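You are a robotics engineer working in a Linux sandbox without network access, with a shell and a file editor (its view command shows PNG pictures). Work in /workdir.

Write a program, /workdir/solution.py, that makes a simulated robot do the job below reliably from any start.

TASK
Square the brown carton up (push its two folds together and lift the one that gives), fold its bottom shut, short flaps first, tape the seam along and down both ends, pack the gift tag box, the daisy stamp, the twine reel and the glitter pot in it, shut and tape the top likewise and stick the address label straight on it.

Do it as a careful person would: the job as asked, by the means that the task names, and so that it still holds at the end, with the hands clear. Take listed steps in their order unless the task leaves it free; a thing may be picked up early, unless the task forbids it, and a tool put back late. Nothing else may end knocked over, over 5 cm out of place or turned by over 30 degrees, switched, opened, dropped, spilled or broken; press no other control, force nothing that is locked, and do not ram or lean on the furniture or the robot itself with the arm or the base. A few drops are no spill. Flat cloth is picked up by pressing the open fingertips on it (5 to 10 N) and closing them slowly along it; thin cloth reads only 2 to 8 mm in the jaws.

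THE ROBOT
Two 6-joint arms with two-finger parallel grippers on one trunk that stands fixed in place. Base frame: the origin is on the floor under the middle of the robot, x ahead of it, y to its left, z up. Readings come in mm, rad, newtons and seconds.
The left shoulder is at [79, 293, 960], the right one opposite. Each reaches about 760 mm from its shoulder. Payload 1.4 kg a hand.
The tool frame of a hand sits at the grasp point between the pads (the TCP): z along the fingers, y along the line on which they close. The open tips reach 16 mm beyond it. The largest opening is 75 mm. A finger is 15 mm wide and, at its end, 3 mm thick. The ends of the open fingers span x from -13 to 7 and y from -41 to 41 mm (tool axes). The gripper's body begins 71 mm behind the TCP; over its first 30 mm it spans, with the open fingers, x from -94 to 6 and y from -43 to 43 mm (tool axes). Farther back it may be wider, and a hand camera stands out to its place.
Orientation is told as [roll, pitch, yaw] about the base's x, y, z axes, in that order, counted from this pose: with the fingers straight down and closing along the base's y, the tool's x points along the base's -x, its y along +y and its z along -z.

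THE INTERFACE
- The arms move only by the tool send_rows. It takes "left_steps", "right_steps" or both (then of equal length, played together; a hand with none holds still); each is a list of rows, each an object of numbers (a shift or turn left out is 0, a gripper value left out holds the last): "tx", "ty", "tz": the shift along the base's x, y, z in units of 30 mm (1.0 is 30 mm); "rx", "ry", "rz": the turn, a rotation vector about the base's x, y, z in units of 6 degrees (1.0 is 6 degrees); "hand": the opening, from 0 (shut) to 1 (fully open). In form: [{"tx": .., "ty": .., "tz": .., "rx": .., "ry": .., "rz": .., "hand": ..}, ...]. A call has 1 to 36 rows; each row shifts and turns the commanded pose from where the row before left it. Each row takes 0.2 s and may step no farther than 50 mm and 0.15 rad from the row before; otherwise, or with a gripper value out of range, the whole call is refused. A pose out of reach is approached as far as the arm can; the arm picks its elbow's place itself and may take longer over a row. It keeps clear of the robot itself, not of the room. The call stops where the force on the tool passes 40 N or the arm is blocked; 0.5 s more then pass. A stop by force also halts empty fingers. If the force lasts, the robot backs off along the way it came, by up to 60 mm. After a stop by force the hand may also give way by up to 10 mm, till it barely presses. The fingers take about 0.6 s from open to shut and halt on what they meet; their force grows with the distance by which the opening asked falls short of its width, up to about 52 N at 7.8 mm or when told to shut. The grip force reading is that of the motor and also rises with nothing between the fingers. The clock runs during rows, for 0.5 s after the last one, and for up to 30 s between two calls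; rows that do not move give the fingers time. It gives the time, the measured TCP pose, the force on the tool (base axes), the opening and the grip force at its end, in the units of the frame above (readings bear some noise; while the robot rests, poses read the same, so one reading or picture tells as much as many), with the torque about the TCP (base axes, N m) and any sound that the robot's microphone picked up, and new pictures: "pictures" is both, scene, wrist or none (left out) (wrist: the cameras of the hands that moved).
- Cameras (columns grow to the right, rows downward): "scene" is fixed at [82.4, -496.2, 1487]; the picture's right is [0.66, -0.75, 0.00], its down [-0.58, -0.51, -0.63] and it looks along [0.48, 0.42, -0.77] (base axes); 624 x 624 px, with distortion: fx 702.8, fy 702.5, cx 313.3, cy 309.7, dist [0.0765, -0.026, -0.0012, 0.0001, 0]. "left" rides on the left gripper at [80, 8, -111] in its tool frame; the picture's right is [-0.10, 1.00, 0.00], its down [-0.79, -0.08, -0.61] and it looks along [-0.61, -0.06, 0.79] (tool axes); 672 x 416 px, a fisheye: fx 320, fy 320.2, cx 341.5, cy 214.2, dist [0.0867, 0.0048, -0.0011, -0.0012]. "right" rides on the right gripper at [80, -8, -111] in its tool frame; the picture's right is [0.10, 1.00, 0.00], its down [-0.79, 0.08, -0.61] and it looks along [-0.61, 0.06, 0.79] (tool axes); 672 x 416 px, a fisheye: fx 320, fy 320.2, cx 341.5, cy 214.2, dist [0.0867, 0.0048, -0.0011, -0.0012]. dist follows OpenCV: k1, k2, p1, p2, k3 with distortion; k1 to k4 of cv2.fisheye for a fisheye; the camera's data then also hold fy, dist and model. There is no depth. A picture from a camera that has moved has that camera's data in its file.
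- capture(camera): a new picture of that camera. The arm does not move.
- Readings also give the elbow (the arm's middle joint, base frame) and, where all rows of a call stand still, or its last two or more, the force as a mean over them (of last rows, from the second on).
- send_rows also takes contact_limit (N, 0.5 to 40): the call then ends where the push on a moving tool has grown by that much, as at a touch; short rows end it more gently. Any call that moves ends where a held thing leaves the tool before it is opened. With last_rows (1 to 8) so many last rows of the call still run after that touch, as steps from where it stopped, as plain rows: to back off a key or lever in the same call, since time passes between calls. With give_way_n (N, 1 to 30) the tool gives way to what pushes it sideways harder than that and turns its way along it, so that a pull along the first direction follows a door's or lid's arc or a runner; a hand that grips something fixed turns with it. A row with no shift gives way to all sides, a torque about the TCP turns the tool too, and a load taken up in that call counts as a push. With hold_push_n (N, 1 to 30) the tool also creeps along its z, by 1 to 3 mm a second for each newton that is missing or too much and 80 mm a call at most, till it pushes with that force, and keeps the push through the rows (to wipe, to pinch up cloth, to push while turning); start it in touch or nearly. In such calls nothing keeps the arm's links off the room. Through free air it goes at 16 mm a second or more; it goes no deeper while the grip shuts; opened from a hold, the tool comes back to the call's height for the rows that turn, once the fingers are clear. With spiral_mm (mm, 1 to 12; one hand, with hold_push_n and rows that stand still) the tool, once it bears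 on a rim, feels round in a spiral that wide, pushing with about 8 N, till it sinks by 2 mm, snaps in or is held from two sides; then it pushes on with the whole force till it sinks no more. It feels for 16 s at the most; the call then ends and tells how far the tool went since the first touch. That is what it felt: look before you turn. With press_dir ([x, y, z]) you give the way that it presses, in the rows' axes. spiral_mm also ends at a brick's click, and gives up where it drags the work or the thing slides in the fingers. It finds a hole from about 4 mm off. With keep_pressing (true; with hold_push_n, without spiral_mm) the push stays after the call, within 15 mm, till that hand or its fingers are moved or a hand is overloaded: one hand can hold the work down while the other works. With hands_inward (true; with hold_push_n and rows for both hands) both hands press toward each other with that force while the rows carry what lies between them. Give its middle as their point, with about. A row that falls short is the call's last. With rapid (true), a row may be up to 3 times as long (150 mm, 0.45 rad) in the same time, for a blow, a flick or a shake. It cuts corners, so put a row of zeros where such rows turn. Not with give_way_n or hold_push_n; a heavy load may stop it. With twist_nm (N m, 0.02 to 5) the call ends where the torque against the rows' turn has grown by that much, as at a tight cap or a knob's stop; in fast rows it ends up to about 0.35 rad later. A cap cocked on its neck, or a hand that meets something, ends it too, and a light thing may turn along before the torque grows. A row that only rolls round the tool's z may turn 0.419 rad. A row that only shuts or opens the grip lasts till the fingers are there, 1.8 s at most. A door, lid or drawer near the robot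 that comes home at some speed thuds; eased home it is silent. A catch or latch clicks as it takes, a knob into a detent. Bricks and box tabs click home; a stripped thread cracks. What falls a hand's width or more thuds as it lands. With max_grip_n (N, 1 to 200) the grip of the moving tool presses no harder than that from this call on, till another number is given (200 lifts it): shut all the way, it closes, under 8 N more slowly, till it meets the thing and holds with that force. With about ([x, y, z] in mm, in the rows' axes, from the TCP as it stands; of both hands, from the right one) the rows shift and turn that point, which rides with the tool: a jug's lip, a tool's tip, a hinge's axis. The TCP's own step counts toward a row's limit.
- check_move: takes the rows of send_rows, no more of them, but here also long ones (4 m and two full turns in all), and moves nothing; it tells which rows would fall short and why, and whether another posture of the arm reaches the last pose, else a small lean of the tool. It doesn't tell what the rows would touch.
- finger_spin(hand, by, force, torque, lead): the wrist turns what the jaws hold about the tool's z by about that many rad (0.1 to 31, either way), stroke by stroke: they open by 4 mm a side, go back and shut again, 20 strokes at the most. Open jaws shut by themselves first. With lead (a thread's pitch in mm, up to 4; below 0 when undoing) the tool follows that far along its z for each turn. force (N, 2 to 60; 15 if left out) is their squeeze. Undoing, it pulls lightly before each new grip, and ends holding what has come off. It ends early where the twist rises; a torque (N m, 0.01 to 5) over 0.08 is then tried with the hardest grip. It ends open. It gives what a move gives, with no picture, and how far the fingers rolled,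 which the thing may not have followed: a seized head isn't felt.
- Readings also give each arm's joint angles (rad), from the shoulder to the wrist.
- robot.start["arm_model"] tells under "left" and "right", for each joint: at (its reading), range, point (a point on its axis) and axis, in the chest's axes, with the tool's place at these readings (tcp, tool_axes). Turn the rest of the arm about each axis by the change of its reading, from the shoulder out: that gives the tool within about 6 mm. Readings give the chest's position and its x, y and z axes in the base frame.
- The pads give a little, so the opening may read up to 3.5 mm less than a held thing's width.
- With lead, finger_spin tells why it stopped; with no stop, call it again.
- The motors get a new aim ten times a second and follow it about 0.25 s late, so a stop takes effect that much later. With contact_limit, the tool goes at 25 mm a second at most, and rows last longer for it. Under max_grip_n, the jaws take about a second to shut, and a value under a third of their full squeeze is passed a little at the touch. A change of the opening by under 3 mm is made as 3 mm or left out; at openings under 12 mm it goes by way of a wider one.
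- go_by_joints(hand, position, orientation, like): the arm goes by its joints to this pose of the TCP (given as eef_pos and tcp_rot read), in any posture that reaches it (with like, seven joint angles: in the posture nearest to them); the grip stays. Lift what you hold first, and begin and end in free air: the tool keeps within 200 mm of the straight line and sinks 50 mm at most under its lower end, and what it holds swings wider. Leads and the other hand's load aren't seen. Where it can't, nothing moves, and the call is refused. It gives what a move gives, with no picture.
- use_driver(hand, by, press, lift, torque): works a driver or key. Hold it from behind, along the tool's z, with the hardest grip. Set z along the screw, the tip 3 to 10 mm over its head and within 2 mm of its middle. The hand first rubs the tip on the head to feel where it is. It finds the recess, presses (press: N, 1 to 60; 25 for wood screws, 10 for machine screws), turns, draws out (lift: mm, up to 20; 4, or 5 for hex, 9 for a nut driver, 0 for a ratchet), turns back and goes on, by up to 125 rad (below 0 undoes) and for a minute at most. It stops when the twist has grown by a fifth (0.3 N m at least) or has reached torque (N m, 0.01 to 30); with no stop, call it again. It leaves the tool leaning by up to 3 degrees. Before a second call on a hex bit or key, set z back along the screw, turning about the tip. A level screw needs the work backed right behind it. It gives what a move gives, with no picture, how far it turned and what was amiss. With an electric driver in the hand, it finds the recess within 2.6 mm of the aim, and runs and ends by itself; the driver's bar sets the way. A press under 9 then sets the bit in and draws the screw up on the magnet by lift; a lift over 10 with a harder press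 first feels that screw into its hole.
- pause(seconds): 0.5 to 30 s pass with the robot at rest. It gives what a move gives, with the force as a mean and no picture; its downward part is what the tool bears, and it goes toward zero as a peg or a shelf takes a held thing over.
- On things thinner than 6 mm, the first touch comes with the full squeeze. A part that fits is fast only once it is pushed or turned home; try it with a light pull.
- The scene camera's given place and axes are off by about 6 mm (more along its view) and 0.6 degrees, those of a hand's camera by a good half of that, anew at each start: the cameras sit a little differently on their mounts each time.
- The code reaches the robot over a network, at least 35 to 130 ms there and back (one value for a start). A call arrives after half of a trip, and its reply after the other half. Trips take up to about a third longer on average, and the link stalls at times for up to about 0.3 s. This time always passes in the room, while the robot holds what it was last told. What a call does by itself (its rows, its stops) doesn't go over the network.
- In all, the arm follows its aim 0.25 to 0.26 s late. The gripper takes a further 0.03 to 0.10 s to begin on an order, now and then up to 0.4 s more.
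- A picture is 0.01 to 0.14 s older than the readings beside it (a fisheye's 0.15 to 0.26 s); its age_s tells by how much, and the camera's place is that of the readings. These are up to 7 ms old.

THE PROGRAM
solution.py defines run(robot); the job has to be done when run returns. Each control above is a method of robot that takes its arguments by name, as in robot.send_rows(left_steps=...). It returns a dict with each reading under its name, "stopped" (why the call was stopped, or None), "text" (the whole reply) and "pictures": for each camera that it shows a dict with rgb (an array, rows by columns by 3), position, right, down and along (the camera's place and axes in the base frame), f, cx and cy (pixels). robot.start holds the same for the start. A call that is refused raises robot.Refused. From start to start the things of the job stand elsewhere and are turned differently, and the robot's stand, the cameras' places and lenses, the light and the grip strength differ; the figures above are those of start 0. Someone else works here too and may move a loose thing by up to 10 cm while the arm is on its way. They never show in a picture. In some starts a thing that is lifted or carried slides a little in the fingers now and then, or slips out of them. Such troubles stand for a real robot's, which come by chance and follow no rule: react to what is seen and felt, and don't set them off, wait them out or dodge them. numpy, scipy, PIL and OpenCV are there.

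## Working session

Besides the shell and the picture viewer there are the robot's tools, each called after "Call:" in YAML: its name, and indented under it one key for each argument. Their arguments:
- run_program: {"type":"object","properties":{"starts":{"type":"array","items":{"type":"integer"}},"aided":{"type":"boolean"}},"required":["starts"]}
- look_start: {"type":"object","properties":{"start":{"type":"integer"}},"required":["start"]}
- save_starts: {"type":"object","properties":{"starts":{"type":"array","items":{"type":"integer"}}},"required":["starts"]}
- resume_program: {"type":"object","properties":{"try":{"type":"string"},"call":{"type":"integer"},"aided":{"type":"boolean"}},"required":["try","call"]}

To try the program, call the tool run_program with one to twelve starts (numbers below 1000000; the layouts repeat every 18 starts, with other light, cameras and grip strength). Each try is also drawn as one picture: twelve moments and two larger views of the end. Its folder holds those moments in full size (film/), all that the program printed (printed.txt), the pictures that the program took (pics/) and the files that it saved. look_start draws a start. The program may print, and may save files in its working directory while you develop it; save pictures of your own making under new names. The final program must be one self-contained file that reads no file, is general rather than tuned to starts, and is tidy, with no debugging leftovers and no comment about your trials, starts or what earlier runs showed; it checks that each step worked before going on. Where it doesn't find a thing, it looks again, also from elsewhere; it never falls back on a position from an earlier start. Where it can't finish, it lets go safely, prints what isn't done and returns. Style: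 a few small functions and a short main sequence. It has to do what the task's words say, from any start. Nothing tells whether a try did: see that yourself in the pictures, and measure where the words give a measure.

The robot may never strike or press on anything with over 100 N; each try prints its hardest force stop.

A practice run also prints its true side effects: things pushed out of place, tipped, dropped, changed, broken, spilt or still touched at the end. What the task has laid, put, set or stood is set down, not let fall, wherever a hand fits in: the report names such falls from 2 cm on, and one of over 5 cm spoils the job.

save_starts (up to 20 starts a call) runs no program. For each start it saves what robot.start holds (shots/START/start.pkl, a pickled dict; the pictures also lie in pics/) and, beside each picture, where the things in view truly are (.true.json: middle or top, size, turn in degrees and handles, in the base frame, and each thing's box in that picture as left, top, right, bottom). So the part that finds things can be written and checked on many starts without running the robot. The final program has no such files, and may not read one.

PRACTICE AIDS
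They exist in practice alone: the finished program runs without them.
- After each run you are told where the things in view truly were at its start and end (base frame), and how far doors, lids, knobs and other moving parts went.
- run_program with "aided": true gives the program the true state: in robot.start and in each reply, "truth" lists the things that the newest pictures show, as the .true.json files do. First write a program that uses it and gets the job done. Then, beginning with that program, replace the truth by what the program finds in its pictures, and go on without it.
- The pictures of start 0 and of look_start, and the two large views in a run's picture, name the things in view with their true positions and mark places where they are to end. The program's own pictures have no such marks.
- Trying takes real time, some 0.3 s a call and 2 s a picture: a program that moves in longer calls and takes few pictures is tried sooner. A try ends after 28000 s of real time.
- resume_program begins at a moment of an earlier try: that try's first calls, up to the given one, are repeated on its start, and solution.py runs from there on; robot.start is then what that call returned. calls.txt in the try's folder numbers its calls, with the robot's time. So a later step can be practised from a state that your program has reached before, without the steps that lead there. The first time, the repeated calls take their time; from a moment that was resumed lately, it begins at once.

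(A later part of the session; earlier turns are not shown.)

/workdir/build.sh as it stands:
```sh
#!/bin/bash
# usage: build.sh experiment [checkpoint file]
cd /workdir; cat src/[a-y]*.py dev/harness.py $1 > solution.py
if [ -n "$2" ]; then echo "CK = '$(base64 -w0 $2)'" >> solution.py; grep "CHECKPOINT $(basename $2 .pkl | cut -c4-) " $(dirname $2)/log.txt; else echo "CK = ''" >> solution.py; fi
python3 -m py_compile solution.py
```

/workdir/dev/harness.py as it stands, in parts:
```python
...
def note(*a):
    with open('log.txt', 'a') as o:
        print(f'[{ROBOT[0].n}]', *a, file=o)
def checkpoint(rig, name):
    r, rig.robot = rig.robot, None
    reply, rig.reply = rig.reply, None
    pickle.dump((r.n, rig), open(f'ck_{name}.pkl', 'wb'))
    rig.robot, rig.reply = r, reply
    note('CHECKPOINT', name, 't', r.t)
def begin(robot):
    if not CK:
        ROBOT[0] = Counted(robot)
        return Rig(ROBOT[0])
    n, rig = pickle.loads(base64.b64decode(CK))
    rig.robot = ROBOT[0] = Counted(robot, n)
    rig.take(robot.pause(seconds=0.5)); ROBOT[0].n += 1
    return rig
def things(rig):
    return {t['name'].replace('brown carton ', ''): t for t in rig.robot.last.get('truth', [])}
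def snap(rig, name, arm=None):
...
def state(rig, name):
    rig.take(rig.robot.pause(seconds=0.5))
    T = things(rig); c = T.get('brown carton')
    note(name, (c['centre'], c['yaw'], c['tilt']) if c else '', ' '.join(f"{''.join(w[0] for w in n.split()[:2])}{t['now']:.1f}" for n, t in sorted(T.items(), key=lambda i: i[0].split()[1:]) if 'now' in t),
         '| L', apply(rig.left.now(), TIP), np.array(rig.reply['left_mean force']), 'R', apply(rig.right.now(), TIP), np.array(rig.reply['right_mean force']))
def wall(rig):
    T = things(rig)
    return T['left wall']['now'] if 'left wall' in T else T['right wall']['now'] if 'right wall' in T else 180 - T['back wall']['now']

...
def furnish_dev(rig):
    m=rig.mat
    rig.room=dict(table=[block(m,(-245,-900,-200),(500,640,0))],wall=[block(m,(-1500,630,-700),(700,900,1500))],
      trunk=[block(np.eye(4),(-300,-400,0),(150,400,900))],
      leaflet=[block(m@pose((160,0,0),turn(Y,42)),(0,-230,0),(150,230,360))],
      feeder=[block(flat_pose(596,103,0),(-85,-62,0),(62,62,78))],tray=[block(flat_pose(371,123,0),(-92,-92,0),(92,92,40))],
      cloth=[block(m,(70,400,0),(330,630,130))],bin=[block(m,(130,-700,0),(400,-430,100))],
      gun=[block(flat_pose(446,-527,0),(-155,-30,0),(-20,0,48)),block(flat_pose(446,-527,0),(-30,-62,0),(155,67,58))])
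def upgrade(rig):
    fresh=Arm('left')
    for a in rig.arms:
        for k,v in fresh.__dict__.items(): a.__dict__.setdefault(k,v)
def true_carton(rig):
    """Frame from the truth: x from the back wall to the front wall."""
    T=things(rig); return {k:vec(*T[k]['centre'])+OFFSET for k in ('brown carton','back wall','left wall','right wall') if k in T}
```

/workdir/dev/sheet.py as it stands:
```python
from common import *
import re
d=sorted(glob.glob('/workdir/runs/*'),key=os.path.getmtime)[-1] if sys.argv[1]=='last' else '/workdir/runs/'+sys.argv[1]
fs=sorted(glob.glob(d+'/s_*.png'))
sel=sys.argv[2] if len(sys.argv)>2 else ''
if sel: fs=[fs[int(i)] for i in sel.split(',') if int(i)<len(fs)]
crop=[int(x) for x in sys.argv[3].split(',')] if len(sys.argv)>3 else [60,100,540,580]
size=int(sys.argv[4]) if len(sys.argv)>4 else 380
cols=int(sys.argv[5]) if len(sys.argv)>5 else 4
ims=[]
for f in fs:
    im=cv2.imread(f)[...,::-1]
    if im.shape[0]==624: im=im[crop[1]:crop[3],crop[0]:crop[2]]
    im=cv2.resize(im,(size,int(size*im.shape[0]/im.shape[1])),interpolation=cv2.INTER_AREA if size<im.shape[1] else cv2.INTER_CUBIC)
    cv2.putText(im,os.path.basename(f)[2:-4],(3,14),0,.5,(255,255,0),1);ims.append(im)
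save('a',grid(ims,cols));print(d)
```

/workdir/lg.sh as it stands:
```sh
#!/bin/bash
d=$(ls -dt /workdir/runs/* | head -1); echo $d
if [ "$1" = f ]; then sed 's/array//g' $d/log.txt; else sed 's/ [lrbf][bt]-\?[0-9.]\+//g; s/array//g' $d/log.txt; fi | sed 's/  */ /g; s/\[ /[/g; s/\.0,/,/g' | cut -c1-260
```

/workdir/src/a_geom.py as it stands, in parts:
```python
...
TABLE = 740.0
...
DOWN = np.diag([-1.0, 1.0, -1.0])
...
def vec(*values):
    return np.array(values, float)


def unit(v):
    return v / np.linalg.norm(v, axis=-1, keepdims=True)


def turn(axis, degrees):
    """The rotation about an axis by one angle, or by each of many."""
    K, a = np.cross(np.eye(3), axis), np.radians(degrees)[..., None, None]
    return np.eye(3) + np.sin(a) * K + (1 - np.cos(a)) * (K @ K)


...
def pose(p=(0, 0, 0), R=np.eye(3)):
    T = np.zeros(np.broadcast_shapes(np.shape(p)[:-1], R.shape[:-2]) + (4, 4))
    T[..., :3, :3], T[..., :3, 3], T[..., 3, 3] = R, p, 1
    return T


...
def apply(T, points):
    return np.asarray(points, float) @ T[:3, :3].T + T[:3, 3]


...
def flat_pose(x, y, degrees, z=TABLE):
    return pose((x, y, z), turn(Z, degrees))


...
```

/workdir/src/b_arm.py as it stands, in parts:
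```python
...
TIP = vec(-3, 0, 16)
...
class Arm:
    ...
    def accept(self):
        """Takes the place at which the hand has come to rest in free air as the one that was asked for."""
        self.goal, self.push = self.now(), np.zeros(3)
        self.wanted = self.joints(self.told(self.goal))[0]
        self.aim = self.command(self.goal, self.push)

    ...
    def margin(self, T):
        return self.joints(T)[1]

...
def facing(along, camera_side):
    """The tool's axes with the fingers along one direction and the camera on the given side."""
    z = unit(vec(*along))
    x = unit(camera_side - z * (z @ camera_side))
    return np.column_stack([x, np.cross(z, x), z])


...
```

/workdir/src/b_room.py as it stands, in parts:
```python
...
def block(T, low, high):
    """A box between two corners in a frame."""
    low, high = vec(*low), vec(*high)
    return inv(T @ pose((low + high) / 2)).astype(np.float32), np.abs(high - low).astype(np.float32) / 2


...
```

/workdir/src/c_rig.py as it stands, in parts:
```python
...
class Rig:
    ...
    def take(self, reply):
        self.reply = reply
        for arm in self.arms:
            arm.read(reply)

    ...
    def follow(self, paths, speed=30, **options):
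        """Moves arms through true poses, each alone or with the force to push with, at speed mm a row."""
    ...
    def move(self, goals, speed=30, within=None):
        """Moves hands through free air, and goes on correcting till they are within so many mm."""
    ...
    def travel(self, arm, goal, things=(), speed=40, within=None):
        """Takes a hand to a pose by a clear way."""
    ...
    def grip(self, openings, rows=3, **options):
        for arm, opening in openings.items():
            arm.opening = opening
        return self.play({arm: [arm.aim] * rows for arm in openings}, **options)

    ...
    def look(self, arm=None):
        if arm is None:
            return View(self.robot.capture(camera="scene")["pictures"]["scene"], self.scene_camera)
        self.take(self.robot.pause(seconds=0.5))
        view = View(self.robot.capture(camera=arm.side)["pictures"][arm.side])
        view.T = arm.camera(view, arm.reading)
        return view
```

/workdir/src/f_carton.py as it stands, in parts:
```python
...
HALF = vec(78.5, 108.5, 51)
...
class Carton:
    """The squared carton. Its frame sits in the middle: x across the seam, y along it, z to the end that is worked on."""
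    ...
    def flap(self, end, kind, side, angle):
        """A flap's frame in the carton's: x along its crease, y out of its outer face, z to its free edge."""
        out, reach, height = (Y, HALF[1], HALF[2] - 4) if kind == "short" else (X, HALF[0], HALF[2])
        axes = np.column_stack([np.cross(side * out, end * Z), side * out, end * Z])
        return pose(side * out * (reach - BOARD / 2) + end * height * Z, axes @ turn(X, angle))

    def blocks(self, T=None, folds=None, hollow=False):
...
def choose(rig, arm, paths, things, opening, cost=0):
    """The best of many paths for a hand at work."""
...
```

```bash
cd /workdir && cat > dev/e1.py <<'EOF'

def run(robot):
    rig=begin(robot); upgrade(rig); furnish_dev(rig)
    L,R=rig.arms
    L.accept();R.accept()
    carton=Carton(flat_pose(422-9,-137-2,-3,TABLE+78.5)@pose(R=turn(Y,-90)))
    rig.travel(L,pose((270,280,1010),turn(Y,-15)@DOWN),carton.blocks())
    def mean(): rig.take(rig.robot.pause(seconds=1.5)); return np.array(rig.reply['right_mean force'])
    grips=np.array([pose((0,0,40),turn(Y,yaw)@turn(X,180)@turn(Z,flip)) for yaw in range(-40,41,10) for flip in (0,180)])
    F=lambda a: carton.T@carton.flap(1,'long',1,a)
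    up=pose((0,0,120))
    ph=F(-35)
    steps=np.array([pose((-45,0,8))@ph,pose((-10,0,-18))@ph,ph,up@ph])
    plan=choose(rig,R,steps@grips[:,None],[block(carton.T,-HALF,HALF)],1)
    rig.grip({R:1})
    rig.travel(R,plan[0],carton.blocks(),within=2)
    def weigh(T):
        out=[]
        for dz in (30,0,-30,0,30,0,-30,0):
            rig.follow({R:[pose((0,0,dz))@T]},speed=10)
            if dz==0: out.append(mean())
        note('weigh',np.mean(out,0),out)
    rig.follow({R:plan[1:3]},speed=10); snap(rig,'open')
    rig.grip({R:0},rows=6); snap(rig,'shut'); note(R.width)
    p=plan[2][:3,3]; y=carton.T[:3,1]
    for dz,dx,rot in ((30,10,5),(60,30,10),(80,60,20),(100,80,30),(130,80,30)):
        T=pose(p+(dx,0,dz),turn(y,rot)@plan[2][:3,:3])
        rig.follow({R:[T]},speed=10); snap(rig,f'up{dz}')
    weigh(T)
    checkpoint(rig,'hang')
    T=pose(p+(80,0,40),T[:3,:3])
    rig.follow({R:[T]},speed=8); snap(rig,'down')
    rig.grip({R:0.5},rows=5); snap(rig,'let')
    rig.move({R:T@pose((0,0,-60))})
    T=pose(p+(80,0,130),T[:3,:3])
    rig.move({R:T}); weigh(T); snap(rig,'free')
    note(true_carton(rig))
    checkpoint(rig,'stood')
EOF
./build.sh dev/e1.py runs/014_start16/ck_square.pkl
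```

```text
[164] CHECKPOINT square t 231.0
```

Call:
resume_program:
  try: "runs/014_start16"
  call: 164
  aided: true

```text
start 16: the program ran to its end; ended at 309 s after 50 calls; force stops 0; side effects: none; picture: runs/020_start16/film.png
truly, at the start (base frame, mm): brown carton middle [425.0, -140.0, 742.0], turned -90.0 degrees; gift tag box middle [422.0, 160.0, 758.0], turned -90.0 degrees; brown carton inside top [380.0, -140.0, 818.0], turned -90.0 degrees; daisy stamp middle [338.0, 83.0, 756.0], turned -90.0 degrees; twine reel middle [338.0, 167.0, 761.0], turned -90.0 degrees; glitter pot middle [422.0, 75.0, 761.0], turned -90.0 degrees; address label middle [579.0, 105.0, 815.0], turned -90.0 degrees; brown carton left bottom flap middle [340.0, -110.0, 748.0], turned to 0.0 degrees (shut 90.0, open 0.0); brown carton front bottom flap middle [336.0, -140.0, 742.0], turned to 0.0 degrees (shut 90.0, open 0.0); picking tray middle [380.0, 125.0, 746.0], turned -90.0 degrees; brown carton left wall middle [425.0, -110.0, 748.0], turned to 2.0 degrees (shut 90.0, open 0.0); brown carton back bottom flap middle [336.0, -290.0, 751.0], turned to 0.0 degrees (shut 90.0, open 0.0); brown carton left top flap middle [510.0, -110.0, 748.0], turned to 0.0 degrees (shut 90.0, open 0.0); brown carton back wall middle [425.0, -290.0, 751.0], turned to 178.0 degrees (shut 90.0, open 0.0); brown carton front top flap middle [514.0, -140.0, 742.0], turned to 0.0 degrees (shut 90.0, open 0.0); brown carton right bottom flap middle [340.0, -320.0, 744.0], turned to -0.0 degrees (shut 90.0, open 0.0)
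truly, at the end (base frame, mm): brown carton middle [435.0, -116.0, 866.0], turned -101.0 degrees; gift tag box middle [422.0, 160.0, 758.0], turned -90.0 degrees; brown carton inside top [511.0, -131.0, 911.0], turned -101.0 degrees; daisy stamp middle [338.0, 83.0, 756.0], turned -90.0 degrees; twine reel middle [338.0, 167.0, 761.0], turned -90.0 degrees; glitter pot middle [422.0, 75.0, 761.0], turned -90.0 degrees; address label middle [579.0, 105.0, 815.0], turned -90.0 degrees; brown carton front bottom flap middle [436.0, -117.0, 955.0], turned to 0.2 degrees (shut 90.0, open 0.0); brown carton right bottom flap middle [487.0, -247.0, 951.0], turned to -0.0 degrees (shut 90.0, open 0.0); brown carton left bottom flap middle [529.0, -38.0, 951.0], turned to 0.0 degrees (shut 90.0, open 0.0); brown carton back bottom flap middle [581.0, -169.0, 955.0], turned to -1.4 degrees (shut 90.0, open 0.0); brown carton right wall middle [487.0, -247.0, 866.0], turned to 81.2 degrees (shut 90.0, open 0.0); brown carton left wall middle [529.0, -38.0, 866.0], turned to 81.2 degrees (shut 90.0, open 0.0); brown carton back wall middle [580.0, -168.0, 866.0], turned to 98.8 degrees (shut 90.0, open 0.0); brown carton front top flap middle [436.0, -117.0, 778.0], turned to 1.3 degrees (shut 90.0, open 0.0); brown carton right top flap middle [487.0, -247.0, 782.0], turned to 0.1 degrees (shut 90.0, open 0.0)
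truly, parts that move: brown carton left bottom flap turns from 90 (shut) to 0 (open) degrees: 0 at the start, 0 to 0 on the way, 0 at the end; brown carton front bottom flap turns from 90 (shut) to 0 (open) degrees: 0 at the start, 0 to 0.2 on the way, 0.2 at the end; brown carton left wall turns from 90 (shut) to 0 (open) degrees: 2 at the start, 2 to 85.2 on the way, 81.2 at the end; brown carton back bottom flap turns from 90 (shut) to 0 (open) degrees: 0 at the start, -26.8 to 15.6 on the way, -1.4 at the end; brown carton left top flap turns from 90 (shut) to 0 (open) degrees: 0 at the start, 0 to 0.9 on the way, 0.9 at the end; brown carton back wall turns from 90 (shut) to 0 (open) degrees: 178 at the start, 94.8 to 178 on the way, 98.8 at the end; brown carton front top flap turns from 90 (shut) to 0 (open) degrees: 0 at the start, 0 to 1.3 on the way, 1.3 at the end; brown carton right bottom flap turns from 90 (shut) to 0 (open) degrees: -0 at the start, -0 to -0 on the way, -0 at the end
```

```bash
cd /workdir && ./lg.sh f | sed 's/| L.*R \[/| R [/'; cd dev; python3 sheet.py last "" 60,100,540,580 300 5
```

```text
/workdir/runs/020_start16
[166] choose right 7 of 18 mark 9.0 along [79.7 -21.6 -56.5] cam [-19.4 -97.6 10. ]
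[171] open ([422, -127, 743.0], -93, 1) bb-0 rb-0 lb0 fb0 bt0 rt-0 lt1 bw95 rw85 lw85 | R [342.6 -136.8 907.4] [-1.3 -1.3 -2.6]
[173] shut ([427, -124, 746.0], -94, 4) bb-27 rb-0 lb0 fb0 bt0 rt0 lt1 bw97 rw83 lw83 | R [346.7 -137.8 919.3] [-0.2 0.2 0.1]
[173] 3.0
[175] up30 ([411, -120, 763.0], -94, 12) bb-24 rb-0 lb0 fb0 bt0 rt0 bw98 rw82 lw82 | R [354.8 -138.8 943.3] [-2.3 -1.9 -1.5]
[177] up60 ([397, -116, 787.0], -94, 23) bb-20 rb-0 lb0 fb0 bt0 rt0 bw99 rw81 lw81 | R [372.9 -137.9 969.3] [-3. -3.4 -3.3]
[179] up80 ([396, -113, 806.0], -95, 33) bb-19 rb-0 lb0 fb0 bt0 rt0 bw99 rw81 lw81 | R [402.7 -137.1 988.6] [-2.3 -2.5 -1.5]
[181] up100 ([359, -108, 837.0], -94, 50) bb-14 rb-0 lb0 fb0 bt0 rt0 bw99 rw81 lw81 | R [417.7 -135.4 1003.3] [-7.2 -4.7 -4.4]
[183] up130 ([352, -110, 866.0], -94, 52) bb-13 rb-0 lb0 fb0 bt0 rt0 bw99 rw81 lw81 | R [415.9 -136.3 1030.5] [-4.7 -3.1 -4.7]
[183] OUT OF REACH right -0.044353676011613 [428.1 -141.6 1071.6] [0.6 0.5 -0.7 1.6 -0.4 -0.9]
[189] OUT OF REACH right -0.044353676011613 [428.1 -141.6 1071.6] [0.6 0.5 -0.7 1.6 -0.4 -0.9]
[195] weigh [-0.1 0.4 -1.1] [([3.5, 3.6, 1.4]), ([-3.7, -2.6, -3.5]), ([3.6, 3.7, 1.3]), ([-3.9, -3.1, -3.5])]
[195] CHECKPOINT hang t 281.1
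[197] down ([359, -112, 853.0], -94, 69) bb16 rb-0 lb0 fb0 bt0 rt0 bw98 rw82 lw82 | R [448.6 -137.8 980.2] [3.9 1.2 10.7]
[199] let ([348, -108, 849.0], -96, 65) bb3 rb-0 lb0 fb0 bt0 rt0 bw98 rw82 lw82 | R [434.4 -134.3 955.3] [0.3 -0.9 4.7]
[201] OUT OF REACH right -0.04435367601161033 [428.8 -143.1 1072.7] [0.6 0.5 -0.7 1.6 -0.4 -0.9]
[207] OUT OF REACH right -0.04435367601161477 [428.8 -143.1 1072.6] [0.6 0.5 -0.7 1.6 -0.4 -0.9]
[213] weigh [-0.2 0.3 -0.1] [([3.4, 3.2, 2.2]), ([-3.7, -3. , -2.6]), ([2.9, 3.6, 2.2]), ([-3.5, -2.6, -2.4])]
[214] free ([435, -116, 866.0], -101, 90) fb0 rb-0 lb0 bb-1 ft1 rt0 rw81 lw81 bw99 | R [416. -135. 1026.3] [-2.3 -2.7 -2.6]
[214] {'brown carton': ([426., -118., 866.]), 'back wall': ([571., -170., 866.]), 'left wall': ([520., -40., 866.]), 'right wall': ([478., -249., 866.])}
[214] CHECKPOINT stood t 309.1
/workdir/runs/020_start16
```

View /workdir/v/a.png

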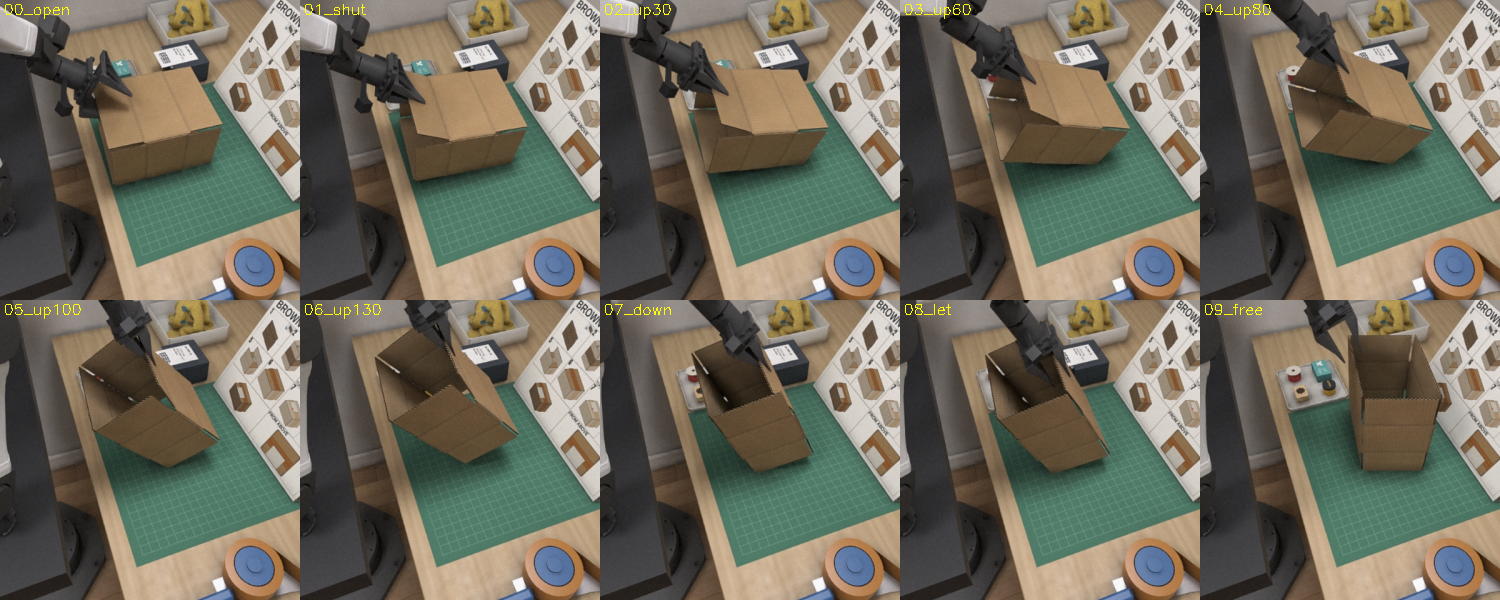

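```bash
cd /workdir && cat > dev/e1.py <<'EOF'

def run(robot):
    rig=begin(robot); upgrade(rig); furnish_dev(rig)
    L,R=rig.arms
    L.accept();R.accept()
    def where():
        rig.look(); t=true_carton(rig); T=things(rig)
        a=np.radians(wall(rig)); C=flat_pose(*t['brown carton'][:2],T['brown carton']['yaw']+90)
        return Carton(C@pose((0,-76.7*np.cos(a),2+76.7*np.sin(a)),turn(Y,-90)))
    for name,op,kind in (('open+x',1,'x'),('shut side',0,'s')):
      for N in (4,7):
        carton=where(); B=carton.T; n=B[:3,1]; up=B[:3,0]; fw=-B[:3,2]
        rig.grip({L:op,R:op})
        plans={}
        for a,side in ((L,1),(R,-1)):
            d=unit(-side*n*0.72+0.35*fw-0.6*up)
            Rm=facing(d,-side*n) if kind=='x' else facing(d,np.cross(n,d)*-side)
            e=vec(7,0,16) if kind=='x' else TIP
            plans[a]=[pose(apply(B,(0,side*(HALF[1]+g),0))+(0,0,h)-Rm@e,Rm) for g,h in ((20,25),(0,25),(0,50))]
            note(a.margin(np.array(plans[a])))
            rig.travel(a,plans[a][0],carton.blocks(),within=2)
        rig.follow({a:[p[1],(p[1],a.sign*N*n)] for a,p in plans.items()},speed=8); state(rig,f'{name} {N} sq')
        rig.follow({a:[(p[2],a.sign*N*n)] for a,p in plans.items()},speed=10); note(things(rig)['brown carton']['centre']); snap(rig,'up'); rig.robot.pause(seconds=3); state(rig,'wait')
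        rig.follow({a:[(p[1],a.sign*N*n),p[1],p[0]] for a,p in plans.items()},speed=10)
        for a in plans: a.accept()
        if abs(wall(rig)-85)>15: return
EOF
./build.sh dev/e1.py runs/014_start16/ck_square.pkl
```

```text
[164] CHECKPOINT square t 231.0
```

Call:
resume_program:
  try: "runs/014_start16"
  call: 164
  aided: true

```text
start 16: the program ran to its end; ended at 305 s after 40 calls; force stops 0; side effects: none; picture: runs/021_start16/film.png
truly, at the start (base frame, mm): brown carton middle [425.0, -140.0, 742.0], turned -90.0 degrees; gift tag box middle [422.0, 160.0, 758.0], turned -90.0 degrees; brown carton inside top [380.0, -140.0, 818.0], turned -90.0 degrees; daisy stamp middle [338.0, 83.0, 756.0], turned -90.0 degrees; twine reel middle [338.0, 167.0, 761.0], turned -90.0 degrees; glitter pot middle [422.0, 75.0, 761.0], turned -90.0 degrees; address label middle [579.0, 105.0, 815.0], turned -90.0 degrees; brown carton left bottom flap middle [340.0, -110.0, 748.0], turned to 0.0 degrees (shut 90.0, open 0.0); brown carton front bottom flap middle [336.0, -140.0, 742.0], turned to 0.0 degrees (shut 90.0, open 0.0); picking tray middle [380.0, 125.0, 746.0], turned -90.0 degrees; brown carton left wall middle [425.0, -110.0, 748.0], turned to 2.0 degrees (shut 90.0, open 0.0); brown carton back bottom flap middle [336.0, -290.0, 751.0], turned to 0.0 degrees (shut 90.0, open 0.0); brown carton left top flap middle [510.0, -110.0, 748.0], turned to 0.0 degrees (shut 90.0, open 0.0); brown carton back wall middle [425.0, -290.0, 751.0], turned to 178.0 degrees (shut 90.0, open 0.0); brown carton front top flap middle [514.0, -140.0, 742.0], turned to 0.0 degrees (shut 90.0, open 0.0); brown carton right bottom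 flap middle [340.0, -320.0, 744.0], turned to -0.0 degrees (shut 90.0, open 0.0)
truly, at the end (base frame, mm): brown carton middle [432.0, -76.0, 742.0], turned -82.0 degrees; gift tag box middle [421.0, 162.0, 758.0], turned -89.0 degrees; daisy stamp middle [338.0, 84.0, 756.0], turned -89.0 degrees; twine reel middle [337.0, 168.0, 761.0], turned -89.0 degrees; glitter pot middle [422.0, 77.0, 761.0], turned -89.0 degrees; address label middle [579.0, 105.0, 815.0], turned -90.0 degrees; brown carton left wall middle [422.0, 0.0, 813.0], turned to 66.7 degrees (shut 90.0, open 0.0); brown carton right wall middle [451.0, -211.0, 812.0], turned to 66.7 degrees (shut 90.0, open 0.0); brown carton left top flap middle [506.0, 11.0, 813.0], turned to 0.9 degrees (shut 90.0, open 0.0); brown carton left bottom flap middle [338.0, -11.0, 813.0], turned to 0.0 degrees (shut 90.0, open 0.0); brown carton right bottom flap middle [367.0, -223.0, 812.0], turned to 0.0 degrees (shut 90.0, open 0.0); brown carton right top flap middle [535.0, -199.0, 812.0], turned to -0.0 degrees (shut 90.0, open 0.0); brown carton back wall middle [441.0, -135.0, 883.0], turned to 113.3 degrees (shut 90.0, open 0.0); brown carton back bottom flap middle [353.0, -147.0, 883.0], turned to 0.0 degrees (shut 90.0, open 0.0); brown carton back top flap middle [529.0, -122.0, 883.0], turned to 0.1 degrees (shut 90.0, open 0.0); picking tray middle [380.0, 126.0, 746.0], turned -89.0 degrees
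truly, parts that move: brown carton left bottom flap turns from 90 (shut) to 0 (open) degrees: 0 at the start, 0 to 0 on the way, 0 at the end; brown carton front bottom flap turns from 90 (shut) to 0 (open) degrees: 0 at the start, 0 to 0.1 on the way, 0.1 at the end; brown carton left wall turns from 90 (shut) to 0 (open) degrees: 2 at the start, 2 to 85.2 on the way, 66.7 at the end; brown carton back bottom flap turns from 90 (shut) to 0 (open) degrees: 0 at the start, 0 to 0 on the way, 0 at the end; brown carton left top flap turns from 90 (shut) to 0 (open) degrees: 0 at the start, 0 to 0.9 on the way, 0.9 at the end; brown carton back wall turns from 90 (shut) to 0 (open) degrees: 178 at the start, 94.8 to 178 on the way, 113.3 at the end; brown carton front top flap turns from 90 (shut) to 0 (open) degrees: 0 at the start, 0 to 0.3 on the way, 0.3 at the end; brown carton right bottom flap turns from 90 (shut) to 0 (open) degrees: -0 at the start, -0 to -0 on the way, 0 at the end
```

```bash
cd /workdir && ./lg.sh; cd dev; python3 sheet.py last "" 60,100,540,580 300 5
```

```text
/workdir/runs/021_start16
[167] [0.1 0.1 0.1]
[169] [0.6 0.6 0.6]
[172] open+x 4 sq ([421, -128, 742.0], -91, 0) rw84.5 lw84.5 bw95.5 | L [423.8 -23.2 840.8] [-1.4 5.9 2. ] R [410.1 -252.1 838.2] [1.1 -5.9 -2. ]
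[173] [421, -128, 743.0]
[174] up ([421, -128, 743.0], -91, 1) rw84 lw84 bw96 | L [421.3 -23.1 862.6] [-1.1 3.3 -2.9] R [410.2 -252.3 861.6] [-1.1 -4. -2.6]
[176] wait ([421, -128, 743.0], -91, 1) rw84.5 lw84.5 bw95.5 | L [421.3 -23.1 862.6] [-0.3 4.6 -2.1] R [411. -252.5 862.6] [-0.3 -4.6 -2. ]
[179] [0.1 0. 0. ]
[180] [0.6 0.6 0.6]
[183] open+x 7 sq ([432, -118, 773.0], -84, 18) lw58.2 rw58.2 bw121.8 | L [411.6 -35.6 848.5] [-2.1 2.9 1.6] R [409.1 -240.5 837.9] [0.3 -2.4 -0.7]
[184] [432, -111, 775.0]
[185] up ([432, -111, 775.0], -83, 19) rw56 lw56 bw124 | L [410.6 -38.8 876.3] [-0.4 2.1 -3.1] R [407. -237.7 860.2] [3. -2.2 -3.7]
[187] wait ([433, -111, 776.0], -83, 19) rw56.0 lw56.0 bw124.0 | L [410.6 -38.8 876.3] [0.1 1.8 -2.1] R [407.3 -237.8 860.4] [0.6 -1.5 -2.6]
[190] [-0.3 -0.3 -0.3]
[190] OUT OF REACH left -0.39860717792402944 [403.8 4.3 852.3] [-0.7 0.4 0.9 -0.7 -0.3 2.5]
[192] OUT OF REACH left -0.39860717792402944 [404.3 4.8 852.3] [-0.7 0.4 0.9 -0.7 -0.3 2.5]
[193] OUT OF REACH left -0.398607177924029 [404. 4.4 852.3] [-0.7 0.4 0.9 -0.7 -0.3 2.5]
[194] OUT OF REACH left -0.39860717792402944 [403.8 4.3 852.3] [-0.7 0.4 0.9 -0.7 -0.3 2.5]
[195] OUT OF REACH left -0.39860717792402944 [403.8 4.3 852.3] [-0.7 0.4 0.9 -0.7 -0.3 2.5]
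[196] [0.6 0.6 0.6]
[197] OUT OF REACH left -0.38396819530470916 [407.8 -35.9 873.4] [-0.7 0.5 0.8 -0.7 -0.3 2.4]
[199] shut side 4 sq ([432, -92, 742.0], -81, 0) rw73.2 lw73.2 bw106.8 | L [417.5 -15.9 864.4] [-1.3 3.5 1.2] R [444.3 -227.6 835.9] [3.6 -4.5 -1.5]
[199] OUT OF REACH left -0.38404835739262344 [408.5 -36.3 907.4] [-0.7 0.3 0.8 -0.6 -0.3 2.4]
[200] [430, -89, 750.0]
[201] up ([430, -89, 750.0], -82, 4) rw71 lw71 bw109 | L [416.1 -19.7 892.2] [1. 0.5 -5.9] R [440.7 -225. 860.1] [-1.3 -1. -3.3]
[203] wait ([430, -89, 750.0], -82, 5) rw70.5 lw70.5 bw109.5 | L [415.9 -20. 892.7] [-0.2 1.2 -3. ] R [440.5 -224.1 860.1] [-0.1 -1.6 -2.5]
[203] OUT OF REACH left -0.398607177924029 [408.9 4.7 863.7] [-0.7 0.4 0.9 -0.7 -0.3 2.5]
/workdir/runs/021_start16
```

```bash
cd /workdir; ls; ls src dev; cat build.sh lg.sh; wc -l src/*.py dev/*.py
```

```text
__pycache__
build.sh
dev
lg.sh
pics
runs
shots
solution.py
src
start0
truthtab.py
v
dev:
calres.pkl
calsets.pkl
common.py
e1.py
e2.py
e_cal.py
harness.py
kfit.py
mats.pkl
sheet.py
t1.py
t10.py
t11.py
t12.py
t13.py
t14.py
t15.py
t2.py
t3.py
t4.py
t5.py
t6.py
t7.py
t8.py
t9.py

src:
a_geom.py
b_arm.py
b_room.py
c_rig.py
d_mat.py
e_cal.py
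f_carton.py
#!/bin/bash
# usage: build.sh experiment [checkpoint file]
cd /workdir; cat src/[a-y]*.py dev/harness.py $1 > solution.py
if [ -n "$2" ]; then echo "CK = '$(base64 -w0 $2)'" >> solution.py; grep "CHECKPOINT $(basename $2 .pkl | cut -c4-) " $(dirname $2)/log.txt; else echo "CK = ''" >> solution.py; fi
python3 -m py_compile solution.py
#!/bin/bash
d=$(ls -dt /workdir/runs/* | head -1); echo $d
if [ "$1" = f ]; then sed 's/array//g' $d/log.txt; else sed 's/ [lrbf][bt]-\?[0-9.]\+//g; s/array//g' $d/log.txt; fi | sed 's/  */ /g; s/\[ /[/g; s/\.0,/,/g' | cut -c1-260
  118 src/a_geom.py
  135 src/b_arm.py
  105 src/b_room.py
  115 src/c_rig.py
  161 src/d_mat.py
   58 src/e_cal.py
  112 src/f_carton.py
   31 dev/common.py
   26 dev/e1.py
   27 dev/e2.py
   29 dev/e_cal.py
   88 dev/harness.py
    9 dev/kfit.py
   16 dev/sheet.py
   14 dev/t1.py
   25 dev/t10.py
   18 dev/t11.py
    9 dev/t12.py
   12 dev/t13.py
   11 dev/t14.py
   16 dev/t15.py
   17 dev/t2.py
   15 dev/t3.py
    7 dev/t4.py
   17 dev/t5.py
   20 dev/t6.py
   40 dev/t7.py
   17 dev/t8.py
   28 dev/t9.py
 1296 total
```

```bash
cd /workdir; cat src/a_geom.py src/b_arm.py
```

```text
import cv2
import numpy as np
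from scipy import ndimage
from scipy.optimize import least_squares
from scipy.spatial.transform import Rotation

TABLE = 740.0
X, Y, Z = np.eye(3)
DOWN = np.diag([-1.0, 1.0, -1.0])


class Trouble(Exception):
    """A step could not be done."""


# ---------------------------------------------------------------- geometry

def vec(*values):
    return np.array(values, float)


def unit(v):
    return v / np.linalg.norm(v, axis=-1, keepdims=True)


def turn(axis, degrees):
    """The rotation about an axis by one angle, or by each of many."""
    K, a = np.cross(np.eye(3), axis), np.radians(degrees)[..., None, None]
    return np.eye(3) + np.sin(a) * K + (1 - np.cos(a)) * (K @ K)


def rotvec(R):
    return Rotation.from_matrix(R).as_rotvec()


def pose(p=(0, 0, 0), R=np.eye(3)):
    T = np.zeros(np.broadcast_shapes(np.shape(p)[:-1], R.shape[:-2]) + (4, 4))
    T[..., :3, :3], T[..., :3, 3], T[..., 3, 3] = R, p, 1
    return T


def inv(T):
    return np.linalg.inv(T)


def apply(T, points):
    return np.asarray(points, float) @ T[:3, :3].T + T[:3, 3]


def nudge(six):
    """The small motion given by a shift (mm) and a rotation vector (rad)."""
    return pose(six[:3], Rotation.from_rotvec(six[3:6]).as_matrix())


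def flat_pose(x, y, degrees, z=TABLE):
    return pose((x, y, z), turn(Z, degrees))


def heading(T):
    return np.degrees(np.arctan2(T[1, 0], T[0, 0]))


def wrap(degrees, period=360):
    return (degrees + period / 2) % period - period / 2


class View:
    """A picture with the lens and the place of its camera."""

    def __init__(self, picture, T=None):
        self.rgb = picture["rgb"]
        self.focal = vec(picture["f"], picture["fy"])
        self.centre = vec(picture["cx"], picture["cy"])
        self.dist = np.array(picture["dist"], float)
        self.fisheye = picture["model"] == "fisheye"
        axes = np.column_stack([picture[k] for k in ("right", "down", "along")])
        self.told = pose(picture["position"], Rotation.from_matrix(axes).as_matrix())
        self.T = self.told if T is None else T

    def project(self, points, T=None):
        """Pixels of points; those behind the camera land far outside the picture."""
        p = apply(inv(self.T if T is None else T), points)
        x, y, z = p[..., 0], p[..., 1], p[..., 2]
        k = self.dist
        if self.fisheye:
            r = np.hypot(x, y) + 1e-9
            a = np.arctan2(r, z)
            s = a * (1 + k[0] * a**2 + k[1] * a**4 + k[2] * a**6 + k[3] * a**8) / r
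            u, v, seen = x * s, y * s, a < 1.35
        else:
            x, y = x / np.maximum(z, 1), y / np.maximum(z, 1)
            r2 = x * x + y * y
            s = 1 + k[0] * r2 + k[1] * r2**2 + k[4] * r2**3
            u = x * s + 2 * k[2] * x * y + k[3] * (r2 + 2 * x * x)
            v = y * s + k[2] * (r2 + 2 * y * y) + 2 * k[3] * x * y
            seen = r2 < 1.2
        return np.where(seen[..., None], np.stack([u, v], -1) * self.focal + self.centre, -9999.0)

    def rays(self, pixels):
        K = vec(self.focal[0], 0, self.centre[0], 0, self.focal[1], self.centre[1], 0, 0, 1).reshape(3, 3)
        undistort = cv2.fisheye.undistortPoints if self.fisheye else cv2.undistortPoints
        xy = undistort(np.asarray(pixels, float).reshape(-1, 1, 2), K, self.dist).reshape(-1, 2)
        return unit(np.column_stack([xy, np.ones(len(xy))])) @ self.T[:3, :3].T

    def at_height(self, pixels, z):
        d = self.rays(pixels)
        return self.T[:3, 3] + d * ((z - self.T[2, 3]) / d[:, 2:])

    def sample(self, image, points, T=None):
        px = self.project(points, T).astype(np.float32)
        px = px.reshape(px.shape[0], -1, 2)
        out = cv2.remap(image, px[..., 0], px[..., 1], cv2.INTER_LINEAR)
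        return out.reshape(np.shape(points)[:-1] + image.shape[2:])

    def rectify(self, image, plane, xs, ys):
        """The image as it falls on the x-y plane of a frame: rows follow ys, columns xs."""
        gx, gy = np.meshgrid(xs, ys)
        return self.sample(image, apply(plane, np.stack([gx, gy, 0 * gx], -1)))


# ---------------------------------------------------------------- arms

LINKS = vec([0, 0, 0], [20, 0, 0], [0, 0, 264], [245, 0, 60], [74, 0, 0], [0, 0, 0])
AXES = vec(Z, Y, Y, Y, Z, X)
FLANGE = pose((166.3, 0, -44), vec([0, 0, 1], [0, 1, 0], [-1, 0, 0]))
LOW = vec(-2.5, -1.536, -1.536, -1.536, -1.536, -2.06)
HIGH = vec(2.5, 2.06, 1.483, 1.536, 1.536, 2.06)
MASSES = vec(0, 1.3, 0.9, 0.46, 0.35, 0.8)
CENTRES = vec([0, 0, 0], [0, 0, 132], [125, 0, 55], [60, 0, 0], [10, 0, 0], [80, 0, 0])
SAG = np.radians([0.07, 0.07, 0.06, 0.3, 0.45, 0.45])
STIFFNESS = vec(80, 80, 80, 10, 10, 10)
FRICTION = np.radians([0.22, 0.55, 0.4, 0.4, 0.35, 0.35])
TIP = vec(-3, 0, 16)
# Spread of an arm's unknowns: joint offsets, camera mount, stand, sag.
SPREAD = np.r_[np.radians([0.4, 0.4, 0.4, 2.5, 2.5, 2.5]), [2.5] * 3, [0.005] * 3, 15, 15, 3, 0.001, 0.001, 0.006, SAG * 0.3]


class Arm:
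    """One arm: its kinematics, the errors of its readings and the pose that it was last told."""

    def __init__(self, side):
        self.side = side
        self.sign = 1 if side == "right" else -1
        self.base = vec(60, -300 * self.sign, 960)
        self.aim = None
        self.opening = 1.0
        self.errors = np.zeros(len(SPREAD))
        self.goal, self.push, self.point = None, np.zeros(3), TIP
        self.weight, self.weight_at = 0.0, TIP
        self.slack = np.zeros(6)
        self.held = np.zeros((0, 4))

    def read(self, reply):
        def get(name):
            return np.array(reply[f"{self.side}_{name}"], float)

        self.reading = pose(get("eef_pos"), Rotation.from_euler("xyz", get("tcp_rot")).as_matrix() @ DOWN)
        self.force, self.width = get("wrist_force"), float(get("gripper_width"))
        q = get("joint angles")
        self.q = vec(self.sign * q[0], q[1], q[3] - np.pi / 2, q[4], self.sign * (np.pi / 2 - q[5]), self.sign * q[6])
        if self.aim is None:
            self.aim = self.goal = self.reading
            self.wanted = self.q

    def frames(self, q):
        """The poses of the six links and of the tool."""
        out = [pose(self.base)]
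        for k in range(6):
            out.append(out[-1] @ pose(LINKS[k], turn(AXES[k], np.degrees(q[..., k]))))
        return out[1:] + [out[-1] @ FLANGE]

    def joints(self, T):
        """Joint angles for tool poses, and their least distance from a limit (negative: out of reach)."""
        W = T @ inv(FLANGE)
        x, y, z = np.moveaxis(W[..., :3, 3] - self.base, -1, 0)
        yaw = np.arctan2(y, x)
        R = turn(Z, -np.degrees(yaw)) @ W[..., :3, :3]
        swing = np.arcsin(np.clip(R[..., 1, 0], -1, 1))
        pitch = (np.arctan2(-R[..., 2, 0], R[..., 0, 0]) + np.pi / 2) % (2 * np.pi) - np.pi / 2
        roll = np.arctan2(-R[..., 1, 2], R[..., 1, 1])
        r, h = np.hypot(x, y) - 20 - 74 * np.cos(pitch), z + 74 * np.sin(pitch)
        upper, fore, span = 264.0, np.hypot(245, 60), np.hypot(r, h)
        bend = np.arccos(np.clip((span**2 - upper**2 - fore**2) / (2 * upper * fore), -1, 1))
        shoulder = np.arctan2(r, h) - np.arctan2(fore * np.sin(bend), upper + fore * np.cos(bend))
        elbow = bend - np.arctan2(245, 60)
        q = np.stack([yaw, shoulder, elbow, pitch - shoulder - elbow, swing, roll], -1)
        return q, np.minimum(np.minimum(q - LOW, HIGH - q).min(-1), (upper + fore - 2 - span) / 100)

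    def weight_torques(self, q):
        frames = np.array(self.frames(q)[:6])
        centres = np.einsum("nij,nj->ni", frames[:, :3, :3], CENTRES) + frames[:, :3, 3]
        outer = np.triu(np.ones((6, 6))) * MASSES
        moments = outer @ centres - outer.sum(1)[:, None] * frames[:, :3, 3]
        return np.einsum("ni,nij,nj->n", np.cross(moments, -0.00981 * Z), frames[:, :3, :3], AXES)

    def true(self, told=None, errors=None):
        """Where the tool really is when it reads the pose told."""
        e = self.errors if errors is None else errors
        q = self.joints(self.reading if told is None else told)[0]
        T = self.frames(q + e[:6] + (SAG + e[18:]) * self.weight_torques(q))[-1]
        return pose(self.base) @ nudge(e[12:18]) @ pose(-self.base) @ T

    def told(self, T):
        """The reading at which the tool really has the pose T."""
        told = T
        for _ in range(3):
            told = told @ inv(self.true(told)) @ T
        return told

    def torques(self, q):
        """The joint torques (N m) that the push and the thing held ask for."""
        frames = np.array(self.frames(q))
        axes = np.einsum("nij,nj->ni", frames[:6, :3, :3], AXES)
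        loads = (self.point, self.push), (self.weight_at, self.weight * Z)
        return sum((np.cross(apply(frames[6], at) - frames[:6, :3, 3], force) * axes).sum(1) for at, force in loads) / 1000

    def command(self, T, push):
        """The pose to tell, so that the soft joints bring the tool to T and it pushes there with this force."""
        q = self.joints(self.told(T))[0]
        self.slack = np.clip(self.slack + 4 * (q - self.wanted), -FRICTION, FRICTION)
        self.goal, self.push, self.wanted = T, push, q
        return self.frames(q + self.slack + self.torques(q) * (1 / STIFFNESS + SAG))[-1]

    def accept(self):
        """Takes the place at which the hand has come to rest in free air as the one that was asked for."""
        self.goal, self.push = self.now(), np.zeros(3)
        self.wanted = self.joints(self.told(self.goal))[0]
        self.aim = self.command(self.goal, self.push)

    def now(self):
        """Where the tool really is, with the give of the links under its load."""
        return self.true(self.frames(self.q - SAG * self.torques(self.q))[-1])

    def camera(self, view, reading, errors=None):
        e = self.errors if errors is None else errors
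        return self.true(reading, e) @ inv(reading) @ view.told @ nudge(e[6:12])

    def margin(self, T):
        return self.joints(T)[1]

    def bearing(self, p):
        return np.degrees(np.arctan2(p[1] - self.base[1], p[0] - self.base[0]))


def facing(along, camera_side):
    """The tool's axes with the fingers along one direction and the camera on the given side."""
    z = unit(vec(*along))
    x = unit(camera_side - z * (z @ camera_side))
    return np.column_stack([x, np.cross(z, x), z])


def tip_at(point, R):
    return pose(point - R @ TIP, R)
```

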